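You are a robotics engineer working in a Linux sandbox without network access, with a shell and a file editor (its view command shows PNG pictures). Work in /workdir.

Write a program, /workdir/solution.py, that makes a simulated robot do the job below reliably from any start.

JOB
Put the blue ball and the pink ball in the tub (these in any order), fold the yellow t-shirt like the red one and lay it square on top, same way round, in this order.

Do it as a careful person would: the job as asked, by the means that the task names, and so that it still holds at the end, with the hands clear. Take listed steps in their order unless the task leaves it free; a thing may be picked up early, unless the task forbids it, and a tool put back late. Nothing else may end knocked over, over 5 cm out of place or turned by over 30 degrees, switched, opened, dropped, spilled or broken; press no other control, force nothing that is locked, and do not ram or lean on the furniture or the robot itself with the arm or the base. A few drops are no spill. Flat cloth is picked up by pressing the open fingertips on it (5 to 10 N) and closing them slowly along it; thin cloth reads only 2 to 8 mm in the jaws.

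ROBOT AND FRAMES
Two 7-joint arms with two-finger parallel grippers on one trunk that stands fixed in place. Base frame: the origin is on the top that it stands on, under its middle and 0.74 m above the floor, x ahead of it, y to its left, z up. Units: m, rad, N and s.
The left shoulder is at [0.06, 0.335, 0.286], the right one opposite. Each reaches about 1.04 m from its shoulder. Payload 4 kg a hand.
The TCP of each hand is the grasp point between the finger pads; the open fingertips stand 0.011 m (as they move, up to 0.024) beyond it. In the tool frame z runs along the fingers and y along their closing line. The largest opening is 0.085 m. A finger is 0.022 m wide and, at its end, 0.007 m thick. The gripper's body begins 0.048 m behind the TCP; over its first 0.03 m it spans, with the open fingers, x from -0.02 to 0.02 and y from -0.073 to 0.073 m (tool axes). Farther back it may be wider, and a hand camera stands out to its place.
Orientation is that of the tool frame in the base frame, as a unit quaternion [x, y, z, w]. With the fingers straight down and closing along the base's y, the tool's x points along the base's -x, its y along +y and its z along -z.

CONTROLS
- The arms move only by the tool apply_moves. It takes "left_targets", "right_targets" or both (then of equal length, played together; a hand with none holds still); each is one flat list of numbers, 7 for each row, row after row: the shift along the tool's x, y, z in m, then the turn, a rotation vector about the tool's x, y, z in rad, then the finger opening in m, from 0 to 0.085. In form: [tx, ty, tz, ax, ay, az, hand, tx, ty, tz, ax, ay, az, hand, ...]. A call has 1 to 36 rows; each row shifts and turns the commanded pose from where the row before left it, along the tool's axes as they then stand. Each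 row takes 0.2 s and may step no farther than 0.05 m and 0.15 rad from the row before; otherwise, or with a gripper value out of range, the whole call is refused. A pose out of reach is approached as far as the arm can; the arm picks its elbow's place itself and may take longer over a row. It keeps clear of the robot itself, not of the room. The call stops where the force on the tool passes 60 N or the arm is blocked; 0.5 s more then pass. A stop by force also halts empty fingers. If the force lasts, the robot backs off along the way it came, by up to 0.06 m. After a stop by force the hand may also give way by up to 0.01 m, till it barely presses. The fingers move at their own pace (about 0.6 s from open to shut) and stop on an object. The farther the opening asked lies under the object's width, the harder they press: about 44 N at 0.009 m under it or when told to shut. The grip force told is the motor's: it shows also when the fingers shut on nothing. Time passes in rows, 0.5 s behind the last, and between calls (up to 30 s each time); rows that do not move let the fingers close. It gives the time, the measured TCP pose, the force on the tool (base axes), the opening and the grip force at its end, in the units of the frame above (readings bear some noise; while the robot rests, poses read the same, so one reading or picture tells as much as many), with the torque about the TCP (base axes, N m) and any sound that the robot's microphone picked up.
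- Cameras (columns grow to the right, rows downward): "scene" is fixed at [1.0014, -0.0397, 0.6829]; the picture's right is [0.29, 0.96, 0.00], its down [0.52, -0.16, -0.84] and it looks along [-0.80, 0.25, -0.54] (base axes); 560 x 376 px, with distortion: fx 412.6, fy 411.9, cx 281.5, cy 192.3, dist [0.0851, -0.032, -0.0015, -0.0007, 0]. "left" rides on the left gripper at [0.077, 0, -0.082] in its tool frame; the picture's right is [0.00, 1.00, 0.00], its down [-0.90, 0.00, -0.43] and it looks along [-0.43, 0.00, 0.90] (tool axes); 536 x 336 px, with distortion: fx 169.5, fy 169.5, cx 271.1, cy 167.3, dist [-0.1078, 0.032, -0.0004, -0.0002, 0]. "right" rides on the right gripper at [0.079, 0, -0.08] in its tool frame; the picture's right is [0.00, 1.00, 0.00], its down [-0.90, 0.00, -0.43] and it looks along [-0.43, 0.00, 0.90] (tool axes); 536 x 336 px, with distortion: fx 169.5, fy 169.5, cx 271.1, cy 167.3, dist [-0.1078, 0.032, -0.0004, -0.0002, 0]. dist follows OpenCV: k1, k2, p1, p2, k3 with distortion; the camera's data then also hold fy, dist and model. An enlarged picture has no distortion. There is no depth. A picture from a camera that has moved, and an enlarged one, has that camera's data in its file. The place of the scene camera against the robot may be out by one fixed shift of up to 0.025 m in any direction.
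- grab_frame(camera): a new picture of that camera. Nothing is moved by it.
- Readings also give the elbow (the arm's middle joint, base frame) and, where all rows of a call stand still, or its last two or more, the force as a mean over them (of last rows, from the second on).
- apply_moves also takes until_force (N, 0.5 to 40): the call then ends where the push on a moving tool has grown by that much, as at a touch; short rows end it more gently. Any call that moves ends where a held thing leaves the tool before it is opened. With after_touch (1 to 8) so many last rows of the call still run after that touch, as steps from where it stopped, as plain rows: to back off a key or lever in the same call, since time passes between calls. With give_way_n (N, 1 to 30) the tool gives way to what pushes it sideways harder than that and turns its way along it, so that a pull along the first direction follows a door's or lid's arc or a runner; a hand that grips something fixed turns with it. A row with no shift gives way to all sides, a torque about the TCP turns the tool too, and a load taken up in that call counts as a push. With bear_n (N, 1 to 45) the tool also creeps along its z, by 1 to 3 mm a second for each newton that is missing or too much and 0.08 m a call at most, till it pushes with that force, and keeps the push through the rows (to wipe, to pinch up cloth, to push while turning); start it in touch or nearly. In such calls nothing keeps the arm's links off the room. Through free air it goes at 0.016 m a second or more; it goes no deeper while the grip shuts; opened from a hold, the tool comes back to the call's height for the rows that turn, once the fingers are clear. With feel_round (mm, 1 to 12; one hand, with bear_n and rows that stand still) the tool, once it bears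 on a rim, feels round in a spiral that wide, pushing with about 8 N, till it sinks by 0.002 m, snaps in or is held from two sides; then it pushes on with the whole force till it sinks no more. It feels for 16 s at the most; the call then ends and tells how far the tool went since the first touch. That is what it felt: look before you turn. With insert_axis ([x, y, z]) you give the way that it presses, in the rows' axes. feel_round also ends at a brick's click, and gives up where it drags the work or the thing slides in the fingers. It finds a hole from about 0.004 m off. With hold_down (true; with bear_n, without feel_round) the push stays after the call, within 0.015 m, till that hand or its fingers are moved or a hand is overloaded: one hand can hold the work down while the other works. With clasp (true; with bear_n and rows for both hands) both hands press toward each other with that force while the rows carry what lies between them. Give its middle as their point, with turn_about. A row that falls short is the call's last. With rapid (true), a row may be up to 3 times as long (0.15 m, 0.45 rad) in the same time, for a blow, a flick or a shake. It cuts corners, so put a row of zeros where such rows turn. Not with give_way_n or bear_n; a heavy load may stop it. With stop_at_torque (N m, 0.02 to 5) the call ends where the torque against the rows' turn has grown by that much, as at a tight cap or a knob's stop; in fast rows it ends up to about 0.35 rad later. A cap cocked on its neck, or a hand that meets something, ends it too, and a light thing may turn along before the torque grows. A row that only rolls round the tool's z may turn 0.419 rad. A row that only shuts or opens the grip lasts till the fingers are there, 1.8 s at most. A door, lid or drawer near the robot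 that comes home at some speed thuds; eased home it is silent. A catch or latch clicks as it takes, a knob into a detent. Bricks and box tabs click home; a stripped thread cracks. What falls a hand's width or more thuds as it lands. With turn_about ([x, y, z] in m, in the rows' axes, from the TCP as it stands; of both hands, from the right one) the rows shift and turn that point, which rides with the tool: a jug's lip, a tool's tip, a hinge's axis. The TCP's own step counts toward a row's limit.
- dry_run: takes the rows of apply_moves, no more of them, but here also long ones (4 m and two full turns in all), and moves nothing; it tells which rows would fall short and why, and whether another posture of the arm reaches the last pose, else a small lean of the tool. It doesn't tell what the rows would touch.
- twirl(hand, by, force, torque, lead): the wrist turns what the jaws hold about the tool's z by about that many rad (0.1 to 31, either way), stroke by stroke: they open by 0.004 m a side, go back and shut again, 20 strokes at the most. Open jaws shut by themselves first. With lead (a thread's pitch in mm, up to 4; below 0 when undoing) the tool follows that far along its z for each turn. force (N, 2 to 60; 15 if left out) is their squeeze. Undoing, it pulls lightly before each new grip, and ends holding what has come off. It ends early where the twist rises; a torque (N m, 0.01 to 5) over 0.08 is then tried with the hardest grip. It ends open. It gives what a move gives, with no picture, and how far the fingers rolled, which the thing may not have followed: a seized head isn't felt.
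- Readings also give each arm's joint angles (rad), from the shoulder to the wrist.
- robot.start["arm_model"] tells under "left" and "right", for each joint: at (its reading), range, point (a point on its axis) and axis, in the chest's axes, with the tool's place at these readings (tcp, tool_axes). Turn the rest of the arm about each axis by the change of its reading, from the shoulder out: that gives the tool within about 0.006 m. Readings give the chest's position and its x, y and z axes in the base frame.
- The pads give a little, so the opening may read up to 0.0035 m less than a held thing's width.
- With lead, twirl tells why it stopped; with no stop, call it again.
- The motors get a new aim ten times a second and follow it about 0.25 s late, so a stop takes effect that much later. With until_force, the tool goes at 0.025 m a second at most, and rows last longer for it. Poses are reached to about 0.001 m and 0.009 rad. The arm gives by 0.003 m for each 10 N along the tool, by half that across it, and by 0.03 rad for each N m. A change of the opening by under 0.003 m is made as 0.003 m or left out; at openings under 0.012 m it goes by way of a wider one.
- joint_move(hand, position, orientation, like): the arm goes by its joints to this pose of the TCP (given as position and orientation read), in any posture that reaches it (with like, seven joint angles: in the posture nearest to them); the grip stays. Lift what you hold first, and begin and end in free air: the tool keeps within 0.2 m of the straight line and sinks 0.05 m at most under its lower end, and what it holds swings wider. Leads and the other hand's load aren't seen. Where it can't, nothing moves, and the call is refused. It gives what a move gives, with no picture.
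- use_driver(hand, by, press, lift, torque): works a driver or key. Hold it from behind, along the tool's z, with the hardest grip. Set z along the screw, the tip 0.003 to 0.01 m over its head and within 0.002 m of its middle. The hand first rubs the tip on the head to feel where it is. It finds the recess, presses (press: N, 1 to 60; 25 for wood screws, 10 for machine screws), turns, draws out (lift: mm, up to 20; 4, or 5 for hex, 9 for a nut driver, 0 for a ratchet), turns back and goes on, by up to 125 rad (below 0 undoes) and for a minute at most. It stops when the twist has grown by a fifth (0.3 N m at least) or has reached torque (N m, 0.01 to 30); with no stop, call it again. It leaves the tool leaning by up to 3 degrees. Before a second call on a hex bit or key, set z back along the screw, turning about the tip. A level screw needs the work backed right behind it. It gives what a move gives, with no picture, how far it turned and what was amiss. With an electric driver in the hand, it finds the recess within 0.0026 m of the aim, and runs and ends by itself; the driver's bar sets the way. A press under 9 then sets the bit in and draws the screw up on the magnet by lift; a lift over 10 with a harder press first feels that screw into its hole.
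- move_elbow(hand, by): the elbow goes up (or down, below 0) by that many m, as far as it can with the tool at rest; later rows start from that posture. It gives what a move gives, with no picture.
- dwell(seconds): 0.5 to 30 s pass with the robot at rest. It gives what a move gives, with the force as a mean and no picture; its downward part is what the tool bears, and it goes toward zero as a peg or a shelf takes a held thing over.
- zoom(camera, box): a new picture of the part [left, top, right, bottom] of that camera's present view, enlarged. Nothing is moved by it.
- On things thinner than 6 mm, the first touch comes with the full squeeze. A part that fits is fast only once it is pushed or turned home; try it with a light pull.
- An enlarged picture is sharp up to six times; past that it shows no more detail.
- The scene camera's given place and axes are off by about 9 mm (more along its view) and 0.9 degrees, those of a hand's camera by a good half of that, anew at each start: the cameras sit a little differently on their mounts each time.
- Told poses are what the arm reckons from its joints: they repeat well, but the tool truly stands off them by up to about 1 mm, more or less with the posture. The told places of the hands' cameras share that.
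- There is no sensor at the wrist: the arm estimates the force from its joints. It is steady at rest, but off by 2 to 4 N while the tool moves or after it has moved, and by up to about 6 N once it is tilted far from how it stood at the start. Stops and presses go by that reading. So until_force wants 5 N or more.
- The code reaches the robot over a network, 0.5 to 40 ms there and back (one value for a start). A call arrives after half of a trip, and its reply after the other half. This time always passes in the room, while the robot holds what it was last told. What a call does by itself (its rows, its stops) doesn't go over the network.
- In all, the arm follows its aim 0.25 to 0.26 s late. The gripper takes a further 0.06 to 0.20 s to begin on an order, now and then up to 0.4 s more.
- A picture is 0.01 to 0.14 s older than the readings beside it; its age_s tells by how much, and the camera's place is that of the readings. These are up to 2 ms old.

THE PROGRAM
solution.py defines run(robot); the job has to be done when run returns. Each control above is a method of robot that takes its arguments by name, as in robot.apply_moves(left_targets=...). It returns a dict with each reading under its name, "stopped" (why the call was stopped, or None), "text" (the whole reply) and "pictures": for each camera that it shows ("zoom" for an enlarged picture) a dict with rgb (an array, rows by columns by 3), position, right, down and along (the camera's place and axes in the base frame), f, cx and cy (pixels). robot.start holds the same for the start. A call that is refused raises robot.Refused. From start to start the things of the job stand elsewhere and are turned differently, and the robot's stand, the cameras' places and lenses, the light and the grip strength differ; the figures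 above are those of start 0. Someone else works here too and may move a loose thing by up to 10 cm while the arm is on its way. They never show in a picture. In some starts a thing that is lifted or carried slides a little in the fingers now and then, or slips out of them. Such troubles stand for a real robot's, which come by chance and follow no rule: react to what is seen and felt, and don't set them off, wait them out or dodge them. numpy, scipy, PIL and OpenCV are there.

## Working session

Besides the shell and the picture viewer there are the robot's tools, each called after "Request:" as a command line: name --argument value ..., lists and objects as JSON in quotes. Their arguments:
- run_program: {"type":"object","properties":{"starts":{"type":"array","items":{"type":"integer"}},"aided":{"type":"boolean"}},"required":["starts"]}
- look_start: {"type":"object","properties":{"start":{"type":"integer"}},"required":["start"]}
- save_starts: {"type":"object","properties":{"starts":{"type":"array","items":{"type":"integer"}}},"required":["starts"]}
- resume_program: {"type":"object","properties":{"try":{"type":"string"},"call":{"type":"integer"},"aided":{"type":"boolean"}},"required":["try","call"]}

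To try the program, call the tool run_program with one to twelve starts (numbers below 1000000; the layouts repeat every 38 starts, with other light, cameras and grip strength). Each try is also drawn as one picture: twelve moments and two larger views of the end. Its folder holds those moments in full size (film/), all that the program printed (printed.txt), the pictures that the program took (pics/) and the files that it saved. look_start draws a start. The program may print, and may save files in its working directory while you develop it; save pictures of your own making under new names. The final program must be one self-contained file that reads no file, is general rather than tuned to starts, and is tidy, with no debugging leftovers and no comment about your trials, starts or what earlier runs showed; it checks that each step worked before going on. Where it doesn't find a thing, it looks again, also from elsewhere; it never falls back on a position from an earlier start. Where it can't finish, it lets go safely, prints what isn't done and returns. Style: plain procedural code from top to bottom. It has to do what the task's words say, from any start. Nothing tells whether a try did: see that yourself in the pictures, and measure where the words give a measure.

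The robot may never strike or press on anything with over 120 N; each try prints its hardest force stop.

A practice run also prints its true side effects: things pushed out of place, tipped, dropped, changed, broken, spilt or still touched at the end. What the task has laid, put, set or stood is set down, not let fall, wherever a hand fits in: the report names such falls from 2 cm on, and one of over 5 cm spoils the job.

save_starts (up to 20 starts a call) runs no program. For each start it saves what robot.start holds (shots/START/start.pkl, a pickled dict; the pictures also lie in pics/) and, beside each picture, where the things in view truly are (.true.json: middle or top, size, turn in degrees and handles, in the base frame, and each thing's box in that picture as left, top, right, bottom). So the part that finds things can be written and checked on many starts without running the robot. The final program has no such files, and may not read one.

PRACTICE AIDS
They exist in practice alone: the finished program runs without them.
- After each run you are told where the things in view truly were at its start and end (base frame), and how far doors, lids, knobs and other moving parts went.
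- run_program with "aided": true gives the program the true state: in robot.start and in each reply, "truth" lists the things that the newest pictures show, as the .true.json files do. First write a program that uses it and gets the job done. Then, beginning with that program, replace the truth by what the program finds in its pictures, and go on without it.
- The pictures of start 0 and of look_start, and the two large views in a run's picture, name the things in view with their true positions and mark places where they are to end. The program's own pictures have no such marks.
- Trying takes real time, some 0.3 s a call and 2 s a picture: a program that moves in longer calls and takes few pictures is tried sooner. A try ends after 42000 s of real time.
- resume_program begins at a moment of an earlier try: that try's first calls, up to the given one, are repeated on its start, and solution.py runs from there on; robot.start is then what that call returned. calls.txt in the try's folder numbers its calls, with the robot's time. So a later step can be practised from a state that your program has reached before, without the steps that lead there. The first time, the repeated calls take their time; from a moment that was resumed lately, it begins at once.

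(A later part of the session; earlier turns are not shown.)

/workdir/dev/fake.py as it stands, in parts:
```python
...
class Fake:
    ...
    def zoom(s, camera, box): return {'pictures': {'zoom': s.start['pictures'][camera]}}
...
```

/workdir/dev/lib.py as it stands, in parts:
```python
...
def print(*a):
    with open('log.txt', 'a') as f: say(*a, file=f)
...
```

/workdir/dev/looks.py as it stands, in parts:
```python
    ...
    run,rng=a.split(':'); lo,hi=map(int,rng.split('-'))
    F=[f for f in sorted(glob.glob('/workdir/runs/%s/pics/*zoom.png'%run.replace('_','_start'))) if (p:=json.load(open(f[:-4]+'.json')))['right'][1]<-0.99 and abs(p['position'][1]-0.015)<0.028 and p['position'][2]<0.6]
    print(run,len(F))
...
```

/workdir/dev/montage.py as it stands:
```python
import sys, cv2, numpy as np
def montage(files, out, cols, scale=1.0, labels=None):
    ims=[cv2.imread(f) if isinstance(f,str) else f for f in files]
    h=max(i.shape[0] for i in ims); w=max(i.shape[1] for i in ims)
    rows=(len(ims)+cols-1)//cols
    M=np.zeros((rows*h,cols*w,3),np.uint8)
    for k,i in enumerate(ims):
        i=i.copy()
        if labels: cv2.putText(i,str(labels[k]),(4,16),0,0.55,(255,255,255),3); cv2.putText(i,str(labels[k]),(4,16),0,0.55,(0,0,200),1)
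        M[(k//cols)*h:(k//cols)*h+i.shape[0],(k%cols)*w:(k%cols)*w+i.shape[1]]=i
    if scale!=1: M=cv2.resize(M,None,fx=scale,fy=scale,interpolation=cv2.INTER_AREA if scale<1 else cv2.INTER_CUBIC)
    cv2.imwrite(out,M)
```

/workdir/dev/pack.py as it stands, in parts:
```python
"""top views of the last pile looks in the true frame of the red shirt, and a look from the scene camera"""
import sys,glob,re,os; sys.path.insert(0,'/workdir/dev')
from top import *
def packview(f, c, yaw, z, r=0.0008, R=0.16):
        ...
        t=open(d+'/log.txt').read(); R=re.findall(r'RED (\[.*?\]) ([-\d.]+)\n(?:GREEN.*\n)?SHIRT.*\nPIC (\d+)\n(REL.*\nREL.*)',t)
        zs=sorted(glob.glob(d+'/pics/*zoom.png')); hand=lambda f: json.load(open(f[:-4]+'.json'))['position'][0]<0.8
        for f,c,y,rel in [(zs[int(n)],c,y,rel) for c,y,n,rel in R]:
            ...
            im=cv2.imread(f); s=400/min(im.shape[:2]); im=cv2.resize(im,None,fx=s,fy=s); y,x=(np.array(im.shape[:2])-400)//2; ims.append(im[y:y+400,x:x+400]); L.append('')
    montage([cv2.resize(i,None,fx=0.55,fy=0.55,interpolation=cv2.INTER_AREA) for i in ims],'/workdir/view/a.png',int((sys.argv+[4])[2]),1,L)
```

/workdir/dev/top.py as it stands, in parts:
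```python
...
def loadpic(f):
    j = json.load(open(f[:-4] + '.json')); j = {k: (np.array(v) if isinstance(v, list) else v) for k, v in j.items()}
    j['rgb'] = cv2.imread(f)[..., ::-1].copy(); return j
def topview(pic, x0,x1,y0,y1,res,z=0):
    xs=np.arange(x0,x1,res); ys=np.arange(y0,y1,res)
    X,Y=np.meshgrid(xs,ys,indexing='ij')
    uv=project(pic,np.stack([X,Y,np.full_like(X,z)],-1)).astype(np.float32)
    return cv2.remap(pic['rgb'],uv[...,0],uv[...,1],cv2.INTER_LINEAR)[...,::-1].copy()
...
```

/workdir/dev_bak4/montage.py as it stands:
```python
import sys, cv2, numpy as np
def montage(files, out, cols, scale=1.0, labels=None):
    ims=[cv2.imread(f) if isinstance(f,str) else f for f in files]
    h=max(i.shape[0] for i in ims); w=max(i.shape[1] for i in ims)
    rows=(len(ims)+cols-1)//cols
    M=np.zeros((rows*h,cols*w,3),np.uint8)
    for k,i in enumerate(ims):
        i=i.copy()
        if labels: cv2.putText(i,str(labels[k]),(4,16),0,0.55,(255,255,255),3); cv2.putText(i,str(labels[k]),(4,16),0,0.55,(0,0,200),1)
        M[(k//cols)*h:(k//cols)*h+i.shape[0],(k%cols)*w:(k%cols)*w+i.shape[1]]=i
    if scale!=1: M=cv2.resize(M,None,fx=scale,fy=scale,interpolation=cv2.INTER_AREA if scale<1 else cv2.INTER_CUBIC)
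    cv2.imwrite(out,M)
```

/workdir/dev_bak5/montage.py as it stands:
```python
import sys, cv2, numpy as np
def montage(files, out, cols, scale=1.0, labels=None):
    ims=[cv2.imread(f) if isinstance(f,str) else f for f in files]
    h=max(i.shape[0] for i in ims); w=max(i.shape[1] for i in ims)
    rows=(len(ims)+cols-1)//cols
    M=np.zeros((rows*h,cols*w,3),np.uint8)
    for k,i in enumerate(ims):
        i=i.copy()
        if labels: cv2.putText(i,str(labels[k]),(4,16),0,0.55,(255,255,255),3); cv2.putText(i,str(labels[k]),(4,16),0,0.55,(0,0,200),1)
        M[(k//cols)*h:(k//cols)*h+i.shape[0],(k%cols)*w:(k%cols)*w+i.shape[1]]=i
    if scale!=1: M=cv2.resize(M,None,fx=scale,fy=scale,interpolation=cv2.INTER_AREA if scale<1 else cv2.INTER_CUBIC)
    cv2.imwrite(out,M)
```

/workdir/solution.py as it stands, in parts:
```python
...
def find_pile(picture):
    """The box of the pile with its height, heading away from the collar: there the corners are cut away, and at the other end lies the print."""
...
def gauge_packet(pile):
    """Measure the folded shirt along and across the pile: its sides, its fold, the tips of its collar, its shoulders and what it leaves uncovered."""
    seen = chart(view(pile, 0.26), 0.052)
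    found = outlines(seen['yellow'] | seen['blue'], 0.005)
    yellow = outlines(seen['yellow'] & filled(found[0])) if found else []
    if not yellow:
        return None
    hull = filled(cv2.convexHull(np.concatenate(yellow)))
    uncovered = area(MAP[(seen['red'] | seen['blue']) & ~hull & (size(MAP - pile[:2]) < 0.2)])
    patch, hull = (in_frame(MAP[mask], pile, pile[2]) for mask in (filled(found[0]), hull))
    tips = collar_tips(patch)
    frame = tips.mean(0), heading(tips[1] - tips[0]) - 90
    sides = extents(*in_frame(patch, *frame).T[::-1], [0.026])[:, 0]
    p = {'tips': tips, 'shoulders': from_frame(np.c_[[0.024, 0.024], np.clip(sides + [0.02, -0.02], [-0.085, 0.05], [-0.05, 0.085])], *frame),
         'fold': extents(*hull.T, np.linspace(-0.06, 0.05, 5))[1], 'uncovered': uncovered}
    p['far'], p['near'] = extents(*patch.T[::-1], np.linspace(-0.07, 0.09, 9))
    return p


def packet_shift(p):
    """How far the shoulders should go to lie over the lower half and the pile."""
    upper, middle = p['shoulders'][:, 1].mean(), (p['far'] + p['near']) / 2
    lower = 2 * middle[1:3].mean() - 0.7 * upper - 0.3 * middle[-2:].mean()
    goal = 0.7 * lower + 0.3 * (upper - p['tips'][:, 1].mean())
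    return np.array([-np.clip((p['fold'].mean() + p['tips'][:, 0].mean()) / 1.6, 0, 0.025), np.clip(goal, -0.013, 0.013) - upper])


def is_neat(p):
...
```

```bash
cd /workdir && cat > dev/pseq.py <<'E'
"""pseq.py COLS RUN_start ...: every look at the packet, with the replayed gauge"""
import sys,glob,json,os; sys.path[:0]=['/workdir/dev','/workdir']
from pack import *
import solution as m
ims=[];L=[]
for a in sys.argv[2:]:
    zs=[f for f in sorted(glob.glob('/workdir/runs/%s/pics/*zoom.png'%a.replace('_','_start')))][-14:]
    pile=None; n=0
    for f in zs:
        pic=loadpic(f); q=m.find_pile(pic)
        if q is not None and q[5]==m.PILE_HEIGHT: pile=q; continue
        if pile is None: continue
        if np.hypot(*(np.array(pic['position'][:2])-pile[:2]))<0.04 and abs(pile[2]-90)<15 and (q is None or q[2]>60):
            m.view=lambda *k,**kw: pic
            p=m.gauge_packet(pile); r=lambda v:np.round(np.array(v)*1000).astype(int).tolist()
            print(a,os.path.basename(f)[:3],'tips',r(p['tips']),'fold',r(p['fold']),'shift',r(m.packet_shift(p)),'neat',m.is_neat(p),'unc',round(p['uncovered'],4))
            ims.append(packview(f,pile[:2],pile[2]+90,0.058)); L.append(a[4:]+'_'+os.path.basename(f)[:3])
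montage([cv2.resize(i,None,fx=0.6,fy=0.6,interpolation=cv2.INTER_AREA) for i in ims],'/workdir/view/a.png',int(sys.argv[1]),1,L)
E
python dev/pseq.py 6 061_274 061_2156 061_1592 061_5976 061_6606 061_3076 061_1500 061_4240 061_2224 061_6930 061_1645 061_570
```

```text
061_274 300 tips [[-118, -35], [-112, 57]] fold [108, 108, 110, 110, 110] shift [0, -17] neat True unc 0.0001
061_274 309 tips [[-118, -45], [-116, 47]] fold [106, 104, 104, 102, 100] shift [0, -9] neat True unc 0.0007
061_274 312 tips [[-118, -45], [-114, 49]] fold [104, 102, 102, 100, 100] shift [0, -9] neat True unc 0.0006
061_2156 232 tips [[-113, -27], [-103, 67]] fold [121, 123, 123, 121, 121] shift [-9, -11] neat False unc 0.0
061_2156 241 tips [[-117, -37], [-111, 53]] fold [119, 121, 119, 117, 115] shift [-3, -6] neat True unc 0.0
061_2156 244 tips [[-115, -37], [-111, 53]] fold [119, 119, 119, 117, 113] shift [-3, -7] neat True unc 0.0
061_1592 197 tips [[-109, -25], [-109, 69]] fold [107, 109, 111, 113, 113] shift [-1, -6] neat False unc 0.0018
061_1592 200 tips [[-109, -25], [-107, 71]] fold [105, 109, 111, 111, 113] shift [-1, -7] neat False unc 0.0017
061_5976 294 tips [[-124, -70], [-122, 38]] fold [114, 116, 118, 122, 124] shift [0, 8] neat True unc 0.0
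061_5976 297 tips [[-122, -70], [-118, 40]] fold [40, 60, 82, 102, 122] shift [0, -2] neat False unc 0.0027
061_6606 187 tips [[-112, -48], [-104, 58]] fold [114, 116, 118, 122, 124] shift [-7, 0] neat True unc 0.0002
061_6606 190 tips [[-112, -48], [-104, 56]] fold [114, 116, 118, 120, 124] shift [-7, -1] neat True unc 0.0001
061_3076 380 tips [[-101, -48], [-103, 50]] fold [121, 123, 125, 127, 127] shift [-14, 3] neat True unc 0.0
061_3076 383 tips [[-99, -48], [-101, 48]] fold [121, 123, 125, 125, 127] shift [-15, 3] neat True unc 0.0
061_1500 186 tips [[-92, -66], [-98, 38]] fold [128, 128, 130, 130, 130] shift [-21, 9] neat True unc 0.0001
061_1500 195 tips [[-110, -58], [-110, 46]] fold [116, 118, 122, 124, 124] shift [-7, 6] neat True unc 0.0
061_1500 198 tips [[-108, -58], [-108, 48]] fold [114, 118, 122, 124, 122] shift [-7, 8] neat True unc 0.0
061_4240 234 tips [[-103, -38], [-97, 60]] fold [117, 117, 117, 119, 119] shift [-11, -12] neat True unc 0.0
061_4240 237 tips [[-101, -38], [-95, 62]] fold [117, 117, 117, 119, 119] shift [-12, -14] neat True unc 0.0
061_2224 170 tips [[-113, -45], [-105, 55]] fold [111, 111, 113, 113, 113] shift [-2, -15] neat True unc 0.0
061_2224 173 tips [[-111, -45], [-103, 55]] fold [111, 111, 113, 113, 113] shift [-3, -14] neat True unc 0.0
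061_6930 305 tips [[-95, -63], [-101, 35]] fold [119, 121, 123, 123, 125] shift [-15, 9] neat True unc 0.0
061_6930 308 tips [[-93, -63], [-101, 35]] fold [121, 121, 121, 119, 119] shift [-15, 8] neat True unc 0.0001
061_1645 344 tips [[-108, -39], [-106, 61]] fold [110, 114, 116, 118, 120] shift [-5, -3] neat False unc 0.0
061_1645 347 tips [[-108, -41], [-106, 59]] fold [110, 114, 116, 118, 120] shift [-5, -3] neat False unc 0.0
061_570 181 tips [[-122, -35], [-120, 71]] fold [96, 98, 100, 100, 102] shift [0, -5] neat True unc 0.0001
061_570 184 tips [[-122, -35], [-120, 69]] fold [96, 98, 100, 100, 102] shift [0, -5] neat True unc 0.0001
```

View /workdir/view/a.png

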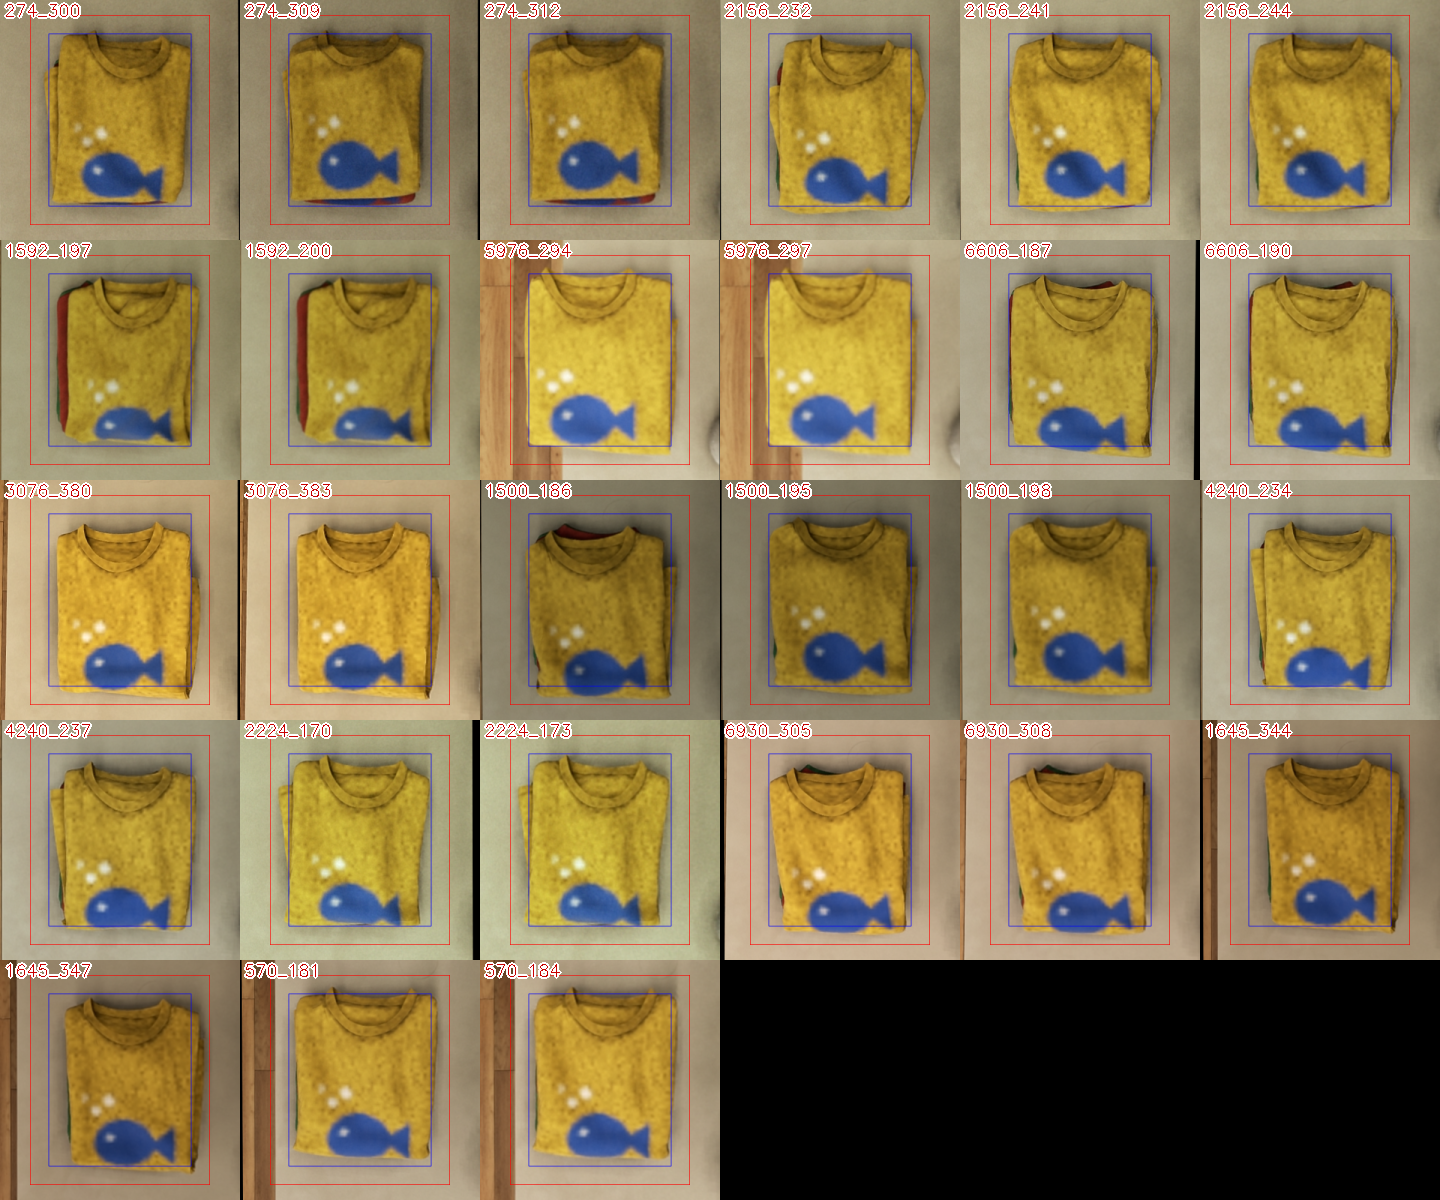

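Request:
look_start --start 19

```text
time: 0.0
left_position: [0.4567, -0.0535, 0.3692]
left_orientation: [0.0, 1.0, 0.0, 0.0]
left_wrist_force: [0.0, 0.0, 0.0]
left_wrist_torque: [0.0, 0.0, 0.0]
left_grip_width: 0.0851
left_grip_force: 0.1
left_joint angles: [0.775, 0.609, 0.021, 0.81, -0.012, 1.723, 2.382]
left_elbow: [0.2359, 0.1649, 0.631]
right_position: [0.2089, -0.7814, 0.2654]
right_orientation: [0.0, 1.0, 0.0, 0.0]
right_wrist_force: [0.0, 0.0, 0.0]
right_wrist_torque: [0.0, 0.0, 0.0]
right_grip_width: 0.0851
right_grip_force: 0.1
right_joint angles: [-0.979, 0.443, 0.424, 1.456, -0.185, 1.285, -1.723]
right_elbow: [0.1569, -0.485, 0.6651]
chest position: [0.0002, 0.0001, 0.2857]
chest axes: [[1.0, 0.0, 0.0], [0.0, 1.0, 0.0], [0.0, 0.0, 1.0]]
pictures: runs/062_start19/pics/000_scene.png, runs/062_start19/pics/000_right.png, runs/062_start19/pics/000_left.png
```

View /workdir/runs/062_start19/pics/000_scene.png

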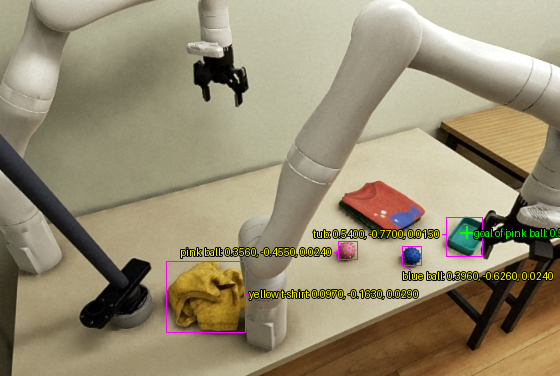

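View /workdir/runs/062_start19/pics/000_right.png

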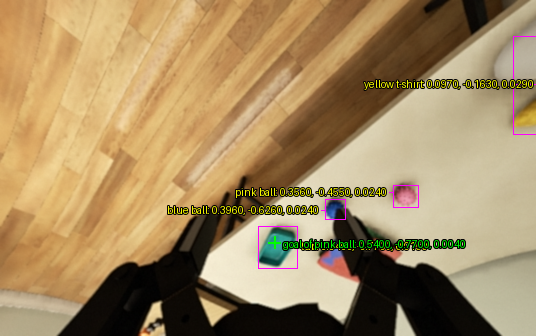

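View /workdir/runs/062_start19/pics/000_left.png

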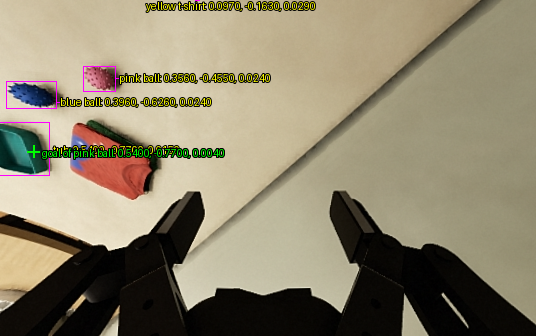

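```bash
cd /workdir && ls shots/19 shots/19/pics; cat shots/19/pics/*scene.true.json | tr -d ' \n' ; echo; cat shots/19/pics/*scene.json | tr -d ' \n'; ls runs | grep start19; ls shots
```

```text
shots/19:
pics
start.pkl

shots/19/pics:
000_left.json
000_left.png
000_left.true.json
000_right.json
000_right.png
000_right.true.json
000_scene.json
000_scene.png
000_scene.true.json
{"time_s":0.0,"things":[{"name":"blueball","centre":[0.396,-0.626,0.024],"size":[0.051,0.051,0.048],"yaw":-19.0,"tilt":0,"foot_top_z":[0.0,0.048],"box":[402,246,421,265]},{"name":"tub","top":[0.54,-0.77,0.004],"size":[0.129,0.068],"yaw":-20.0},{"name":"pinkball","centre":[0.356,-0.455,0.024],"size":[0.051,0.051,0.048],"yaw":-41.0,"tilt":0,"foot_top_z":[0.0,0.048],"box":[338,241,357,259]},{"name":"yellowt-shirt","centre":[0.097,-0.163,0.029],"corners":[[0.032,-0.263,0.004],[0.189,-0.264,0.002],[0.194,-0.102,0.01],[0.047,-0.076,0.031]],"top_z":0.097,"own_corners":[[0.045,-0.218,0.002],[0.076,-0.213,0.001],[0.132,-0.112,0.001],[0.048,-0.258,0.002]],"lies_open":0.22,"neck":[0.027,-0.172,0.036],"box":[166,261,245,332]},{"name":"tub","centre":[0.54,-0.77,0.015],"size":[0.135,0.074,0.03],"yaw":-20.0,"tilt":0,"foot_top_z":[0.0,0.03],"box":[446,217,482,256]}]}
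{"position":[-0.4378,-0.5419,0.8442],"right":[0.3393,-0.9407,0.0],"down":[-0.5898,-0.2127,-0.779],"along":[0.7328,0.2643,-0.627],"f":397.3,"cx":281.5,"cy":192.3,"fy":396.5,"dist":[0.0851,-0.032,-0.0015,-0.0007,0],"model":"radial","age_s":0.094}055_start19
062_start19
0
1
10
11
12
13
14
15
16
17
18
19
2
20
21
22
23
24
25
26
27
28
29
3
30
31
32
33
34
35
36
37
4
5
6
7
8
9
```

```bash
cd /workdir && grep -n "def square_up" -A14 dev/cloth.py; for d in runs/05[0-9]_* runs/060_*; do if [ -f $d/log.txt ] && grep -qi "square" $d/log.txt; then echo == $d; grep -i "square\|^REL\|packet" $d/log.txt | cut -c1-170; fi; done | tail -120
```

```text
368:def square_up(p, pile):
369-    """Lift the upper half by its shoulders and lay it down straight."""
370-    here, span = pinch_shoulders(p, pile)
371-    if here is None:
372-        return False
373-    (along, across), start = packet_shift(p), pair_heading()
374-    turn = start - np.degrees(across / 0.19)
375-    way = [([0.005, 0], 0.09, start), ([0.003, across], 0.09, turn), ([along + 0.002, across], 0.054, turn)]
376-    return carry([(from_frame(shift, here, pile[2]), z, turn) for shift, z, turn in way], span, step=0.015) and release(-0.7 * unit(pile[2]))
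377-
378-
379-def clear_pile(pile):
380-    """Draw the shirt off the pile, and slide the pile out of the way of another go."""
381-    for _ in range(4):
382-        yellow = MAP[chart(view(pile, 0.26), PILE_HEIGHT + 0.01)['yellow']]
REL centre [-32, -685, 7] corners [[125, -876, 2], [165, -579, 5], [-53, -433, 18], [-126, -892, 13]] neck [-24, -679, 8]
== runs/053_start6
REL box [[-104, -79], [82, -82], [101, 101], [-122, 88]] top 0.086
REL centre [-3, 16, 56] corners [[-103, -69, 44], [-76, 45, 50], [-54, 68, 53], [-34, 20, 61]] neck [-122, 8, 36]
STAGE square True 792
REL box [[-109, -81], [76, -84], [99, 99], [-115, 101]] top 0.086
REL centre [-8, 16, 55] corners [[-103, -71, 43], [-79, 45, 48], [-55, 68, 54], [-38, 20, 62]] neck [-121, 12, 29]
REL box [[-4, -798], [61, -529], [-170, -417], [-228, -846]] top 0.034
REL centre [-117, -642, 8] corners [[3, -790, 2], [44, -523, 2], [-156, -421, 12], [-222, -813, 10]] neck [-85, -646, 6]
== runs/055_start21
REL box [[111, -83], [119, 93], [-42, 136], [-91, -91]] top 0.079
REL centre [23, 7, 52] corners [[-83, -27, 48], [-42, 136, 9], [-8, -26, 58], [1, -13, 60]] neck [-92, -13, 44]
STAGE square True 403
REL box [[94, -92], [112, 100], [-41, 147], [-96, -80]] top 0.077
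REL centre [15, 11, 52] corners [[-83, -26, 49], [-34, 149, 2], [-14, -23, 57], [-6, -8, 58]] neck [-102, 6, 43]
REL box [[51, -749], [52, -342], [7, -361], [-33, -755]] top 0.043
REL centre [35, -562, 15] corners [[18, -724, 28], [102, -647, 12], [41, -342, 9], [120, -641, 2]] neck [16, -424, 6]
== runs/055_start31
REL box [[-102, -85], [103, -78], [120, 97], [-101, 81]] top 0.077
REL centre [16, 6, 54] corners [[-83, -16, 46], [-62, 62, 48], [-25, 11, 46], [-17, 15, 57]] neck [-105, -5, 43]
STAGE square True 405
REL box [[92, -85], [107, 99], [-102, 95], [-112, -79]] top 0.076
REL centre [7, 8, 54] corners [[-85, -19, 45], [-66, 60, 47], [-26, 11, 46], [-25, 21, 56]] neck [-114, 10, 44]
REL box [[91, -87], [109, 98], [-102, 94], [-113, -79]] top 0.076
REL centre [6, 8, 54] corners [[-86, -20, 44], [-66, 60, 47], [-27, 10, 46], [-26, 20, 56]] neck [-119, 10, 42]
== runs/055_start9
REL box [[-70, -107], [104, -85], [109, 86], [-105, 91]] top 0.081
REL centre [5, 4, 56] corners [[-85, -72, 43], [-89, 40, 53], [-31, -10, 46], [-36, 11, 52]] neck [-113, 15, 43]
STAGE square True 374
REL box [[-97, -93], [101, -84], [89, 88], [-134, 52]] top 0.083
REL centre [-1, -2, 56] corners [[-84, -69, 43], [-86, 44, 45], [-32, -10, 46], [-39, 8, 52]] neck [-120, -3, 40]
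REL box [[103, -84], [91, 89], [-130, 57], [-98, -89]] top 0.082
REL centre [1, 0, 56] corners [[-83, -69, 43], [-87, 45, 47], [-32, -9, 46], [-39, 10, 52]] neck [-120, 1, 39]
== runs/057_start11
REL box [[102, -81], [101, 90], [-104, 97], [-111, -68]] top 0.08
REL centre [5, 9, 55] corners [[-80, -36, 48], [-89, 29, 48], [-36, 51, 51], [-22, 25, 58]] neck [-111, 17, 43]
STAGE square True 490
REL box [[-105, -96], [101, -82], [83, 85], [-105, 84]] top 0.082
REL centre [-2, 2, 55] corners [[-80, -36, 48], [-89, 32, 47], [-38, 51, 51], [-27, 17, 57]] neck [-113, -3, 43]
REL box [[101, -82], [84, 86], [-106, 87], [-104, -95]] top 0.082
REL centre [-1, 3, 55] corners [[-80, -36, 48], [-89, 34, 47], [-38, 52, 51], [-27, 16, 57]] neck [-115, -1, 44]
== runs/057_start37
REL box [[102, -81], [103, 94], [-91, 117], [-117, -44]] top 0.081
REL centre [4, 7, 55] corners [[-75, -23, 51], [-81, -9, 52], [-30, -27, 50], [-39, 31, 54]] neck [-115, 33, 40]
STAGE square False 834
REL box [[90, -116], [64, 58], [-137, 34], [-124, -115]] top 0.082
REL centre [-19, -41, 52] corners [[-93, -67, 51], [-98, -52, 51], [-47, -70, 50], [-67, -21, 54]] neck [-126, -46, 17]
STAGE square True 862
REL box [[86, -120], [60, 54], [-139, 23], [-129, -115]] top 0.08
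REL centre [-23, -45, 51] corners [[-96, -69, 50], [-100, -52, 51], [-49, -74, 50], [-72, -24, 54]] neck [-128, -46, 13]
REL box [[388, -92], [204, -123], [138, -462], [309, -485]] top 0.033
REL centre [255, -296, 9] corners [[333, -85, 2], [256, -112, 1], [182, -400, 1], [224, -392, 12]] neck [219, -480, 2]
== runs/058_start15
REL box [[-101, -95], [104, -90], [108, 100], [-87, 116]] top 0.073
REL centre [5, 9, 53] corners [[-93, -13, 49], [-77, 72, 56], [-54, 5, 52], [-24, -9, 49]] neck [-108, -18, 44]
STAGE square True 509
REL box [[-102, -86], [88, -85], [94, 108], [-105, 114]] top 0.085
REL centre [-2, 14, 53] corners [[-93, -12, 48], [-81, 75, 50], [-61, 6, 50], [-28, -9, 48]] neck [-116, 0, 41]
STAGE square True 534
REL box [[84, -86], [92, 107], [-104, 116], [-109, -85]] top 0.087
REL centre [-5, 13, 53] corners [[-95, -14, 45], [-82, 74, 48], [-62, 4, 50], [-29, -10, 48]] neck [-121, 2, 36]
REL box [[60, -89], [89, 83], [-122, 94], [-132, -70]] top 0.082
REL centre [-23, 7, 56] corners [[-115, 4, 50], [-83, 22, 48], [-75, -4, 49], [-50, 24, 56]] neck [-130, 16, 33]
STAGE square True 875
REL box [[55, -90], [79, 83], [-125, 90], [-135, -66]] top 0.081
REL centre [-30, 8, 55] corners [[-119, 4, 46], [-86, 22, 48], [-78, -4, 49], [-55, 25, 57]] neck [-131, 15, 22]
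STAGE square True 902
REL box [[51, -90], [68, 89], [-137, 80], [-132, -72]] top 0.081
REL centre [-35, 7, 54] corners [[-119, 5, 42], [-87, 23, 47], [-78, -4, 48], [-59, 25, 57]] neck [-131, 11, 11]
REL box [[56, -86], [68, 92], [-136, 84], [-140, -58]] top 0.08
REL centre [-34, 9, 54] corners [[-119, 6, 43], [-86, 25, 47], [-78, -2, 49], [-58, 28, 57]] neck [-132, 12, 14]
== runs/058_start20
REL box [[-113, -80], [109, -84], [99, 92], [-108, 96]] top 0.08
REL centre [6, 3, 55] corners [[-63, -38, 49], [-63, -7, 51], [-20, 40, 56], [-26, 26, 64]] neck [-120, 15, 38]
STAGE square True 383
REL box [[-104, -97], [105, -84], [88, 90], [-123, 77]] top 0.082
REL centre [-2, -4, 55] corners [[-61, -38, 49], [-64, -8, 51], [-23, 40, 56], [-35, 19, 65]] neck [-124, -9, 31]
REL box [[105, -84], [89, 89], [-125, 77], [-106, -97]] top 0.081
REL centre [-3, -4, 55] corners [[-63, -38, 49], [-65, -7, 52], [-23, 40, 55], [-37, 20, 64]] neck [-124, -9, 28]
== runs/058_start22
REL box [[-99, -112], [110, -86], [90, 97], [-105, 97]] top 0.077
REL centre [-3, 1, 53] corners [[-75, -46, 51], [-62, 14, 52], [-82, 13, 43], [-39, 9, 52]] neck [-126, -23, 26]
STAGE square False 592
REL box [[-106, -102], [97, -91], [86, 92], [-123, 76]] top 0.082
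REL centre [-9, -2, 53] corners [[-73, -48, 48], [-62, 12, 51], [-82, 12, 43], [-41, 7, 52]] neck [-130, -18, 17]
STAGE square True 621
REL box [[91, -96], [86, 89], [-113, 100], [-114, -87]] top 0.081
REL centre [-12, 0, 53] corners [[-75, -49, 45], [-64, 11, 50], [-86, 13, 43], [-42, 6, 52]] neck [-120, 3, 17]
REL box [[-97, -89], [111, -77], [103, 77], [-103, 88]] top 0.087
REL centre [5, -5, 58] corners [[-67, -52, 46], [-71, -20, 49], [-36, 26, 57], [-24, 18, 68]] neck [-104, 0, 44]
REL box [[110, -77], [103, 76], [-105, 87], [-103, -85]] top 0.087
REL centre [5, -5, 58] corners [[-67, -54, 46], [-71, -20, 49], [-36, 25, 57], [-24, 18, 68]] neck [-105, -1, 44]
== runs/058_start25
REL box [[-105, -113], [91, -80], [80, 88], [-111, 107]] top 0.082
REL centre [-17, 5, 57] corners [[-111, -45, 42], [-76, -11, 50], [-72, 46, 54], [-68, 30, 53]] neck [-124, -22, 36]
STAGE square True 378
REL box [[73, -92], [56, 84], [-104, 131], [-115, -114]] top 0.082
REL centre [-33, -5, 55] corners [[-115, -59, 33], [-84, -24, 47], [-94, 48, 47], [-81, 16, 50]] neck [-124, -14, 21]
REL box [[-102, -89], [102, -82], [100, 93], [-110, 78]] top 0.094
REL centre [-3, 3, 60] corners [[-86, 8, 46], [-93, 22, 48], [-26, -36, 59], [-33, 1, 70]] neck [-116, -4, 40]
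REL box [[-87, -91], [105, -76], [111, 91], [-94, 78]] top 0.082
REL centre [18, 9, 56] corners [[-76, 5, 49], [-56, 37, 48], [-8, 53, 62], [-25, 4, 66]] neck [-92, -8, 43]
REL box [[105, -78], [111, 91], [-94, 75], [-91, -88]] top 0.083
REL centre [18, 8, 56] corners [[-76, 4, 49], [-56, 36, 47], [-7, 51, 62], [-25, 3, 66]] neck [-92, -11, 43]
== runs/060_start162
REL box [[-90, -90], [109, -80], [121, 99], [-100, 91]] top 0.073
REL centre [17, 11, 54] corners [[-82, -43, 49], [-53, 59, 50], [-42, -38, 62], [11, 26, 57]] neck [-99, -5, 43]
STAGE square True 655
REL box [[-96, -86], [95, -87], [115, 103], [-102, 92]] top 0.075
REL centre [13, 11, 54] corners [[-83, -43, 47], [-57, 60, 49], [-45, -35, 61], [8, 28, 56]] neck [-104, -2, 43]
REL box [[95, -87], [114, 103], [-104, 90], [-96, -88]] top 0.075
REL centre [12, 11, 53] corners [[-84, -44, 48], [-57, 60, 49], [-46, -36, 61], [8, 28, 56]] neck [-107, -5, 43]
== runs/060_start40
REL box [[-112, -98], [108, -77], [99, 110], [-109, 86]] top 0.075
REL centre [8, 8, 53] corners [[-55, 14, 49], [-46, 113, 3], [-29, -31, 63], [-43, 20, 55]] neck [-120, -12, 40]
STAGE square True 618
REL box [[-113, -91], [99, -85], [99, 109], [-106, 94]] top 0.074
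REL centre [6, 9, 53] corners [[-54, 13, 49], [-46, 111, 2], [-30, -31, 62], [-44, 20, 54]] neck [-120, 0, 35]
REL box [[205, -552], [78, -537], [91, -894], [98, -901]] top 0.068
REL centre [126, -667, 19] corners [[109, -871, 6], [17, -716, 11], [117, -624, 1], [92, -551, 21]] neck [159, -608, 5]
```

```bash
cd /workdir && cat dev/devlib.py; grep -n "DEV\|stage(" dev/{core,vision,steps,cloth,main}.py | cut -c1-200; cat dev/final.py; cat dev/sm.sh; cat dev/ed.py
```

```text
import time, pickle, os
def log(*a):
    with open('log.txt', 'a') as f: print(*a, file=f)

def note(part):
    r = S['reply']; n = len(next(iter(part.values())))
    full = {h: part.get(h, np.tile(S[h], (n, 1))) for h in HANDS}
    st = strain(full)
    log(f"[t={r['time']:.1f} n={n-1} real {time.time()-S.get('t0', time.time()):.0f}s strain {st.max():.3f}@{np.unravel_index(st.argmax(), st.shape)[1]}]", r['stopped'] or '')
    S['t0'] = time.time()
    for h, P in part.items():
        m = measured(h, P[-1, 3])
        log(f"     {h[0].upper()} {np.round(P[-1,:3],3).tolist()} yaw {P[-1,3]:.0f} lean {np.round(P[-1,4:6]).tolist()} err {np.round((m-P[-1,:6])[:3]*1000).tolist()} w={r[h+'_grip_width']} F={r[h+'_wrist_force']} q7={np.degrees(r[h+'_joint angles'][6])*(1 if h=='right' else -1):.0f} elb {np.round(r[h+'_elbow']-arm(h,P[-1:])[0][0,8],2).tolist()} j {np.round(r[h+'_joint angles'][:3],1).tolist()}")
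    extra = [l for l in r['text'].split('\n') if not l.startswith(('time', 'left_', 'right_', 'chest', 'left joints', 'right joints'))]
    if extra: log('   ', extra)

def variant(n, tag):
    for k in range(999):
        try:
            os.makedirs(f'/workdir/dev/lock/{tag}_{k}'); print('VARIANT', k % n); log('VARIANT', k % n); return k % n
        except FileExistsError: pass

def truth(name, r=None):
    return [t for t in (r or S['robot'].start)['truth'] if t['name'] == name and 'centre' in t][0]

def shirt(r=None):
    try: t = truth('yellow t-shirt', r or S['seen'])
    except (IndexError, KeyError): log('SHIRT not seen'); return
    log('SHIRT', t['centre'], t['own_corners'], 'neck', t['neck'], 'open', t['lies_open'], 'top', t['top_z'])
    return t

def overview(c, r=0.27, h='right', z=0.45, yaw=None):
    c = np.array([c[0], c[1], 0.0]); s = 1 if h == 'right' else -1
    move(**{h: viewpoint(c + [0, -0.05 * s, z], c, 90 * s if yaw is None else yaw)})
    p = photo(h); shirt()
    return enlarged(h, p, [c + [r, r, 0], c - [r, r, 0]])

def pair(c, z, ang, d):
    """left and right poses of a two-hand hold; ang is the heading from right to left"""
    return np.r_[np.array(c) + unit(ang) * d / 2, z], np.r_[np.array(c) - unit(ang) * d / 2, z]


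def top(c, h='right', z=0.0, r=(0.2, 0.3), yaw=0):
    move(**{h: [pose(z=max(S[h][2], z + 0.1)), viewpoint([c[0] + 0.05, c[1], 0.42], [c[0] - 0.06, c[1], z], yaw)]})
    p = photo(h); shirt()
    return enlarged(h, p, [[c[0] + r[0], c[1] + r[1], z], [c[0] - r[0], c[1] - r[1], z]])


def pile_truth():
    for t in S['seen'].get('truth', []):
        if t['name'] == 'folded red t-shirt': S['red'] = t; log('RED', t['centre'], t['yaw'])
        if t['name'] == 'folded green t-shirt': log('GREEN', t['centre'], t['yaw'])

def report():
    pile_truth(); t = shirt(); log('PIC', S['zooms'])
    if t and 'red' in S:
        r = S['red']; o = np.array(r['centre'][:2]); a = r['yaw'] - 90
        f = lambda p: np.round(np.r_[in_frame(np.array(p[:2]), o, a), p[2]] * 1000).astype(int).tolist()
        log('REL box', [f(c)[:2] for c in t['corners']], 'top', t['top_z'])
        log('REL centre', f(t['centre']), 'corners', [f(c) for c in t['own_corners']], 'neck', f(t['neck']))

def side(c):
    enlarged('scene', photo('scene'), [[c[0] + d, c[1] + e, z] for d in (-0.12, 0.12) for e in (-0.15, 0.15) for z in (0, 0.1)])
def stage(name, ok=None):
    log('STAGE', name, ok, round(S['reply']['time'])); print(name, ok, round(S['reply']['time']), end='; ')
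    return ok

def rays(picture, pixels):
    matrix = np.array([[picture['f'], 0, picture['cx']], [0, picture.get('fy', picture['f']), picture['cy']], [0, 0, 1.0]])
    lens = np.array(picture['dist'] if picture.get('dist') is not None else [0] * 5, float)
    flat = cv2.undistortPointsIter(np.array(pixels, float).reshape(-1, 1, 2), matrix, lens, None, None, (3, 40, 1e-6))[:, 0]
    d = flat @ [picture['right'], picture['down']] + picture['along']
    return d / size(d)[:, None]


def on_plane(picture, pixels, z):
    d = rays(picture, pixels)
    return picture['position'] + d * ((z - picture['position'][2]) / d[:, 2:])


dev/core.py:87:    robot.start.setdefault('arm_model', pickle.load(open('/workdir/shots/25/start.pkl', 'rb'))['arm_model']) #DEV
dev/core.py:92:        width = robot.start[hand + '_grip_width']; S[hand][6] = OPEN if width > 0.08 else 0 if width < 0.012 else width #DEV
dev/core.py:222:            log('   JOINT', hand, np.round(like, 2).tolist(), S['reply'][hand + '_joint angles'], S['reply']['stopped']) #DEV
dev/core.py:225:            log('   JOINT REFUSED', refusal, np.round(like, 2).tolist()) #DEV
dev/core.py:234:        before = S['reply'] #DEV
dev/core.py:236:        log('   ELBOW', hand, round(drift[0], 2), round(drift.max(), 2), '->', np.round(elbow_drift(hand, path)[[0, -1]], 2), round(S['reply']['time'] - before['time'], 1), 's', np.rou
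dev/core.py:251:        note(part) #DEV
dev/core.py:260:            log('   SHORT') #DEV
dev/core.py:303:    S['seen'] = S['robot'].grab_frame(camera=camera) #DEV
dev/core.py:304:    return S['seen']['pictures'][camera] #DEV
dev/core.py:312:    S['zooms'] = S.get('zooms', -1) + 1 #DEV
dev/vision.py:154:    log('HEM', f"{flaw:.2f}/{area(shirt['patch']):.3f}", None if ends is None else np.round(ends, 3).tolist()) #DEV
dev/steps.py:78:        log('BALL', colour, ball, seen) #DEV
dev/steps.py:98:        log('TUB', tub, seen) #DEV
dev/steps.py:166:    log('SLIDE', np.round(way[[0, -1]], 3).tolist(), round(q[0, 3] - way[0, 2]), np.round(q[0, 4:6]), arm('left', q)[1].max().round(3), size(q[0, :2] - way[0, :2]).round(3)) #DEV
dev/steps.py:224:    log('PILE', None if S['pile'] is None else np.round(S['pile'], 3).tolist()); pile_truth() #DEV
dev/steps.py:232:        log('TUB', None if tub is None else np.round(tub, 3).tolist()) #DEV
dev/cloth.py:19:        shirt() #DEV
dev/cloth.py:32:        log('CAL', hand, np.round(first, 4), np.round(second, 4), np.round(offset, 4), [round(area(shirt['print']), 4) for shirt in shirts]) #DEV
dev/cloth.py:121:    log('ACT', *(f"{hand[0]}{np.round(place * 100).astype(int)}" for hand, (place, _) in spots.items())) #DEV
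dev/cloth.py:184:    log('GAUGE', np.round(g['frame'][0], 3), round(g['frame'][1]), 'neck', round(g['neck'] * 1000), *(f"{k} {' '.join(map(str, abs(np.round(g[k][::2] * 1000).astype(int))))} |" for k 
dev/cloth.py:197:    log('FLAT', np.round(flaws, 3).tolist()) #DEV
dev/cloth.py:321:    log('STRIP', np.round(flaws, 3).tolist()) #DEV
dev/cloth.py:341:    log('PACK', *(f"{k} {' '.join(map(str, np.round(np.ravel(p[k]) * 1000).astype(int)))} |" for k in p), np.round(packet_shift(p), 3), is_neat(p)); report() #DEV
dev/main.py:10:        if not is_strip(g, slack) or stage('page', fold_onto_pile(g, pile)):
dev/main.py:17:        stage('square', square_up(p, pile))
dev/main.py:27:        stage('spread', True) #DEV
dev/main.py:32:        if stage('strip', is_strip(g, slack)) and stage('room', make_room(g, slack + 0.006)):
dev/main.py:33:            if not stage('bring', bring_pile()):
dev/main.py:35:            if stage('neat', lay_on_pile(slack + 0.012)):
dev/main.py:51:    if not stage('balls', put_balls_in_tub()):
dev/main.py:56:        stage('edge', S['edge']) #DEV
dev/main.py:61:        if stage('back', put_pile_back()):
dev/main.py:63:        view(S['home'], 0.26); report(); side(S['home']) #DEV
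"""build the clean solution.py"""
import re
t = ''.join(open('/workdir/dev/%s.py' % n).read() for n in ('core', 'vision', 'steps', 'cloth', 'main'))
t = ''.join(l for l in t.splitlines(True) if '#DEV' not in l).replace("S['robot'].Refused as refusal", "S['robot'].Refused")
while m := re.search(r"stage\('\w+', ", t):
    depth, i = 1, m.end()
    while depth: depth += {'(': 1, ')': -1}.get(t[i], 0); i += 1
    t = t[:m.start()] + t[m.end():i - 1] + t[i:]
open('/workdir/solution.py', 'w').write(t)
#!/bin/bash
# short summary of runs
for d in $(for p in "$@"; do ls -d /workdir/runs/${p}*; done); do echo "== $(basename $d)"; grep -E "^(STAGE|PILE|RED|GREEN|HEM|PACK|VARIANT)|stopped|REFUSED|^\[t.*\] \S" $d/log.txt | sed -E 's/, 0\.0(42|6|31|1)\]/]/; s/STAGE //' | cut -c1-130 | tr '\n' ';' | sed 's/, /,/g'; echo; done
import re
def sub(f,a,b):
    f='/workdir/dev/'+f; t=open(f).read(); assert t.count(a)==1,(f,a,t.count(a)); open(f,'w').write(t.replace(a,b))
def func(f,name,new):
    f='/workdir/dev/'+f; t=open(f).read(); m=re.search(r'^def %s\(.*?(?=^\n\n(?:def |# ---)|\Z)'%name,t,re.S|re.M); assert m,name
    open(f,'w').write(t[:m.start()]+(new.strip('\n')+'\n'+t[m.end():] if new else t[m.end()+2:]))
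```

```bash
cd /workdir && cp -r dev dev_bak6 && cat dev/top.py | head -40; python - <<'E'
import sys; sys.path[:0]=['/workdir/dev','/workdir']
from top import *
import numpy as np, cv2
from montage import montage
ims=[]
for c in ('scene','left','right'):
    pic=loadpic(f'/workdir/shots/19/pics/000_{c}.png')
    im=topview(pic,-0.5,1.1,-1.1,0.6,0.0035,0.0).copy()
    px=lambda x,y:(int((y+1.1)/0.0035),int((x+0.5)/0.0035))
    for x in np.arange(-0.4,1.1,0.2): cv2.line(im,px(x,-1.1),px(x,0.6),(90,90,90),1); cv2.putText(im,'%.1f'%x,px(x,-1.1),0,0.4,(0,0,255))
    for y in np.arange(-1,0.6,0.2): cv2.line(im,px(-0.5,y),px(1.1,y),(90,90,90),1); cv2.putText(im,'%.1f'%y,px(-0.46,y),0,0.4,(0,0,255))
    for p in ((0,0),(0.06,0.335),(0.06,-0.335)): cv2.circle(im,px(*p),13,(255,0,0),2)
    ims.append(im)
montage(ims,'/workdir/view/a.png',3,1,['scene','left','right'])
E
```

```text
import sys, json, glob; sys.path.insert(0,'/workdir/dev')
from core import *
from montage import *
def loadpic(f):
    j = json.load(open(f[:-4] + '.json')); j = {k: (np.array(v) if isinstance(v, list) else v) for k, v in j.items()}
    j['rgb'] = cv2.imread(f)[..., ::-1].copy(); return j
def topview(pic, x0,x1,y0,y1,res,z=0):
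    xs=np.arange(x0,x1,res); ys=np.arange(y0,y1,res)
    X,Y=np.meshgrid(xs,ys,indexing='ij')
    uv=project(pic,np.stack([X,Y,np.full_like(X,z)],-1)).astype(np.float32)
    return cv2.remap(pic['rgb'],uv[...,0],uv[...,1],cv2.INTER_LINEAR)[...,::-1].copy()
def grid(im,x0,x1,y0,y1,res,d=0.1):
    o=im.copy()
    for x in np.arange(np.ceil(x0/d-1e-6)*d,x1,d):
        r=int(round((x-x0)/res)); cv2.line(o,(0,r),(im.shape[1],r),(255,0,0) if abs(x)>1e-6 else (0,0,255),1)
    for y in np.arange(np.ceil(y0/d-1e-6)*d,y1,d):
        r=int(round((y-y0)/res)); cv2.line(o,(r,0),(r,im.shape[0]),(255,0,0) if abs(y)>1e-6 else (0,0,255),1)
    return cv2.addWeighted(o,0.35,im,0.65,0)
if __name__ == '__main__':
    # top.py RUN pattern from z x0 x1 y0 y1
    a = sys.argv[1:] + [None] * 9
    d = sorted(glob.glob('/workdir/runs/*'))[-1] if a[0] == '-' else glob.glob('/workdir/runs/%s*' % a[0])[0]
    fs = [f for f in sorted(glob.glob(d + '/pics/*%s*.png' % a[1])) if int(f.split('/')[-1][:3]) >= int(a[2] or 0)]
    box = [float(v) for v in a[4:8]] if a[4] else [0.0, 0.55, -0.3, 0.3]
    montage([grid(topview(loadpic(f), *box, 0.001, float(a[3] or 0.003)), *box, 0.001) for f in fs], '/workdir/view/a.png', 3, 1, [f.split('/')[-1] for f in fs])
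```

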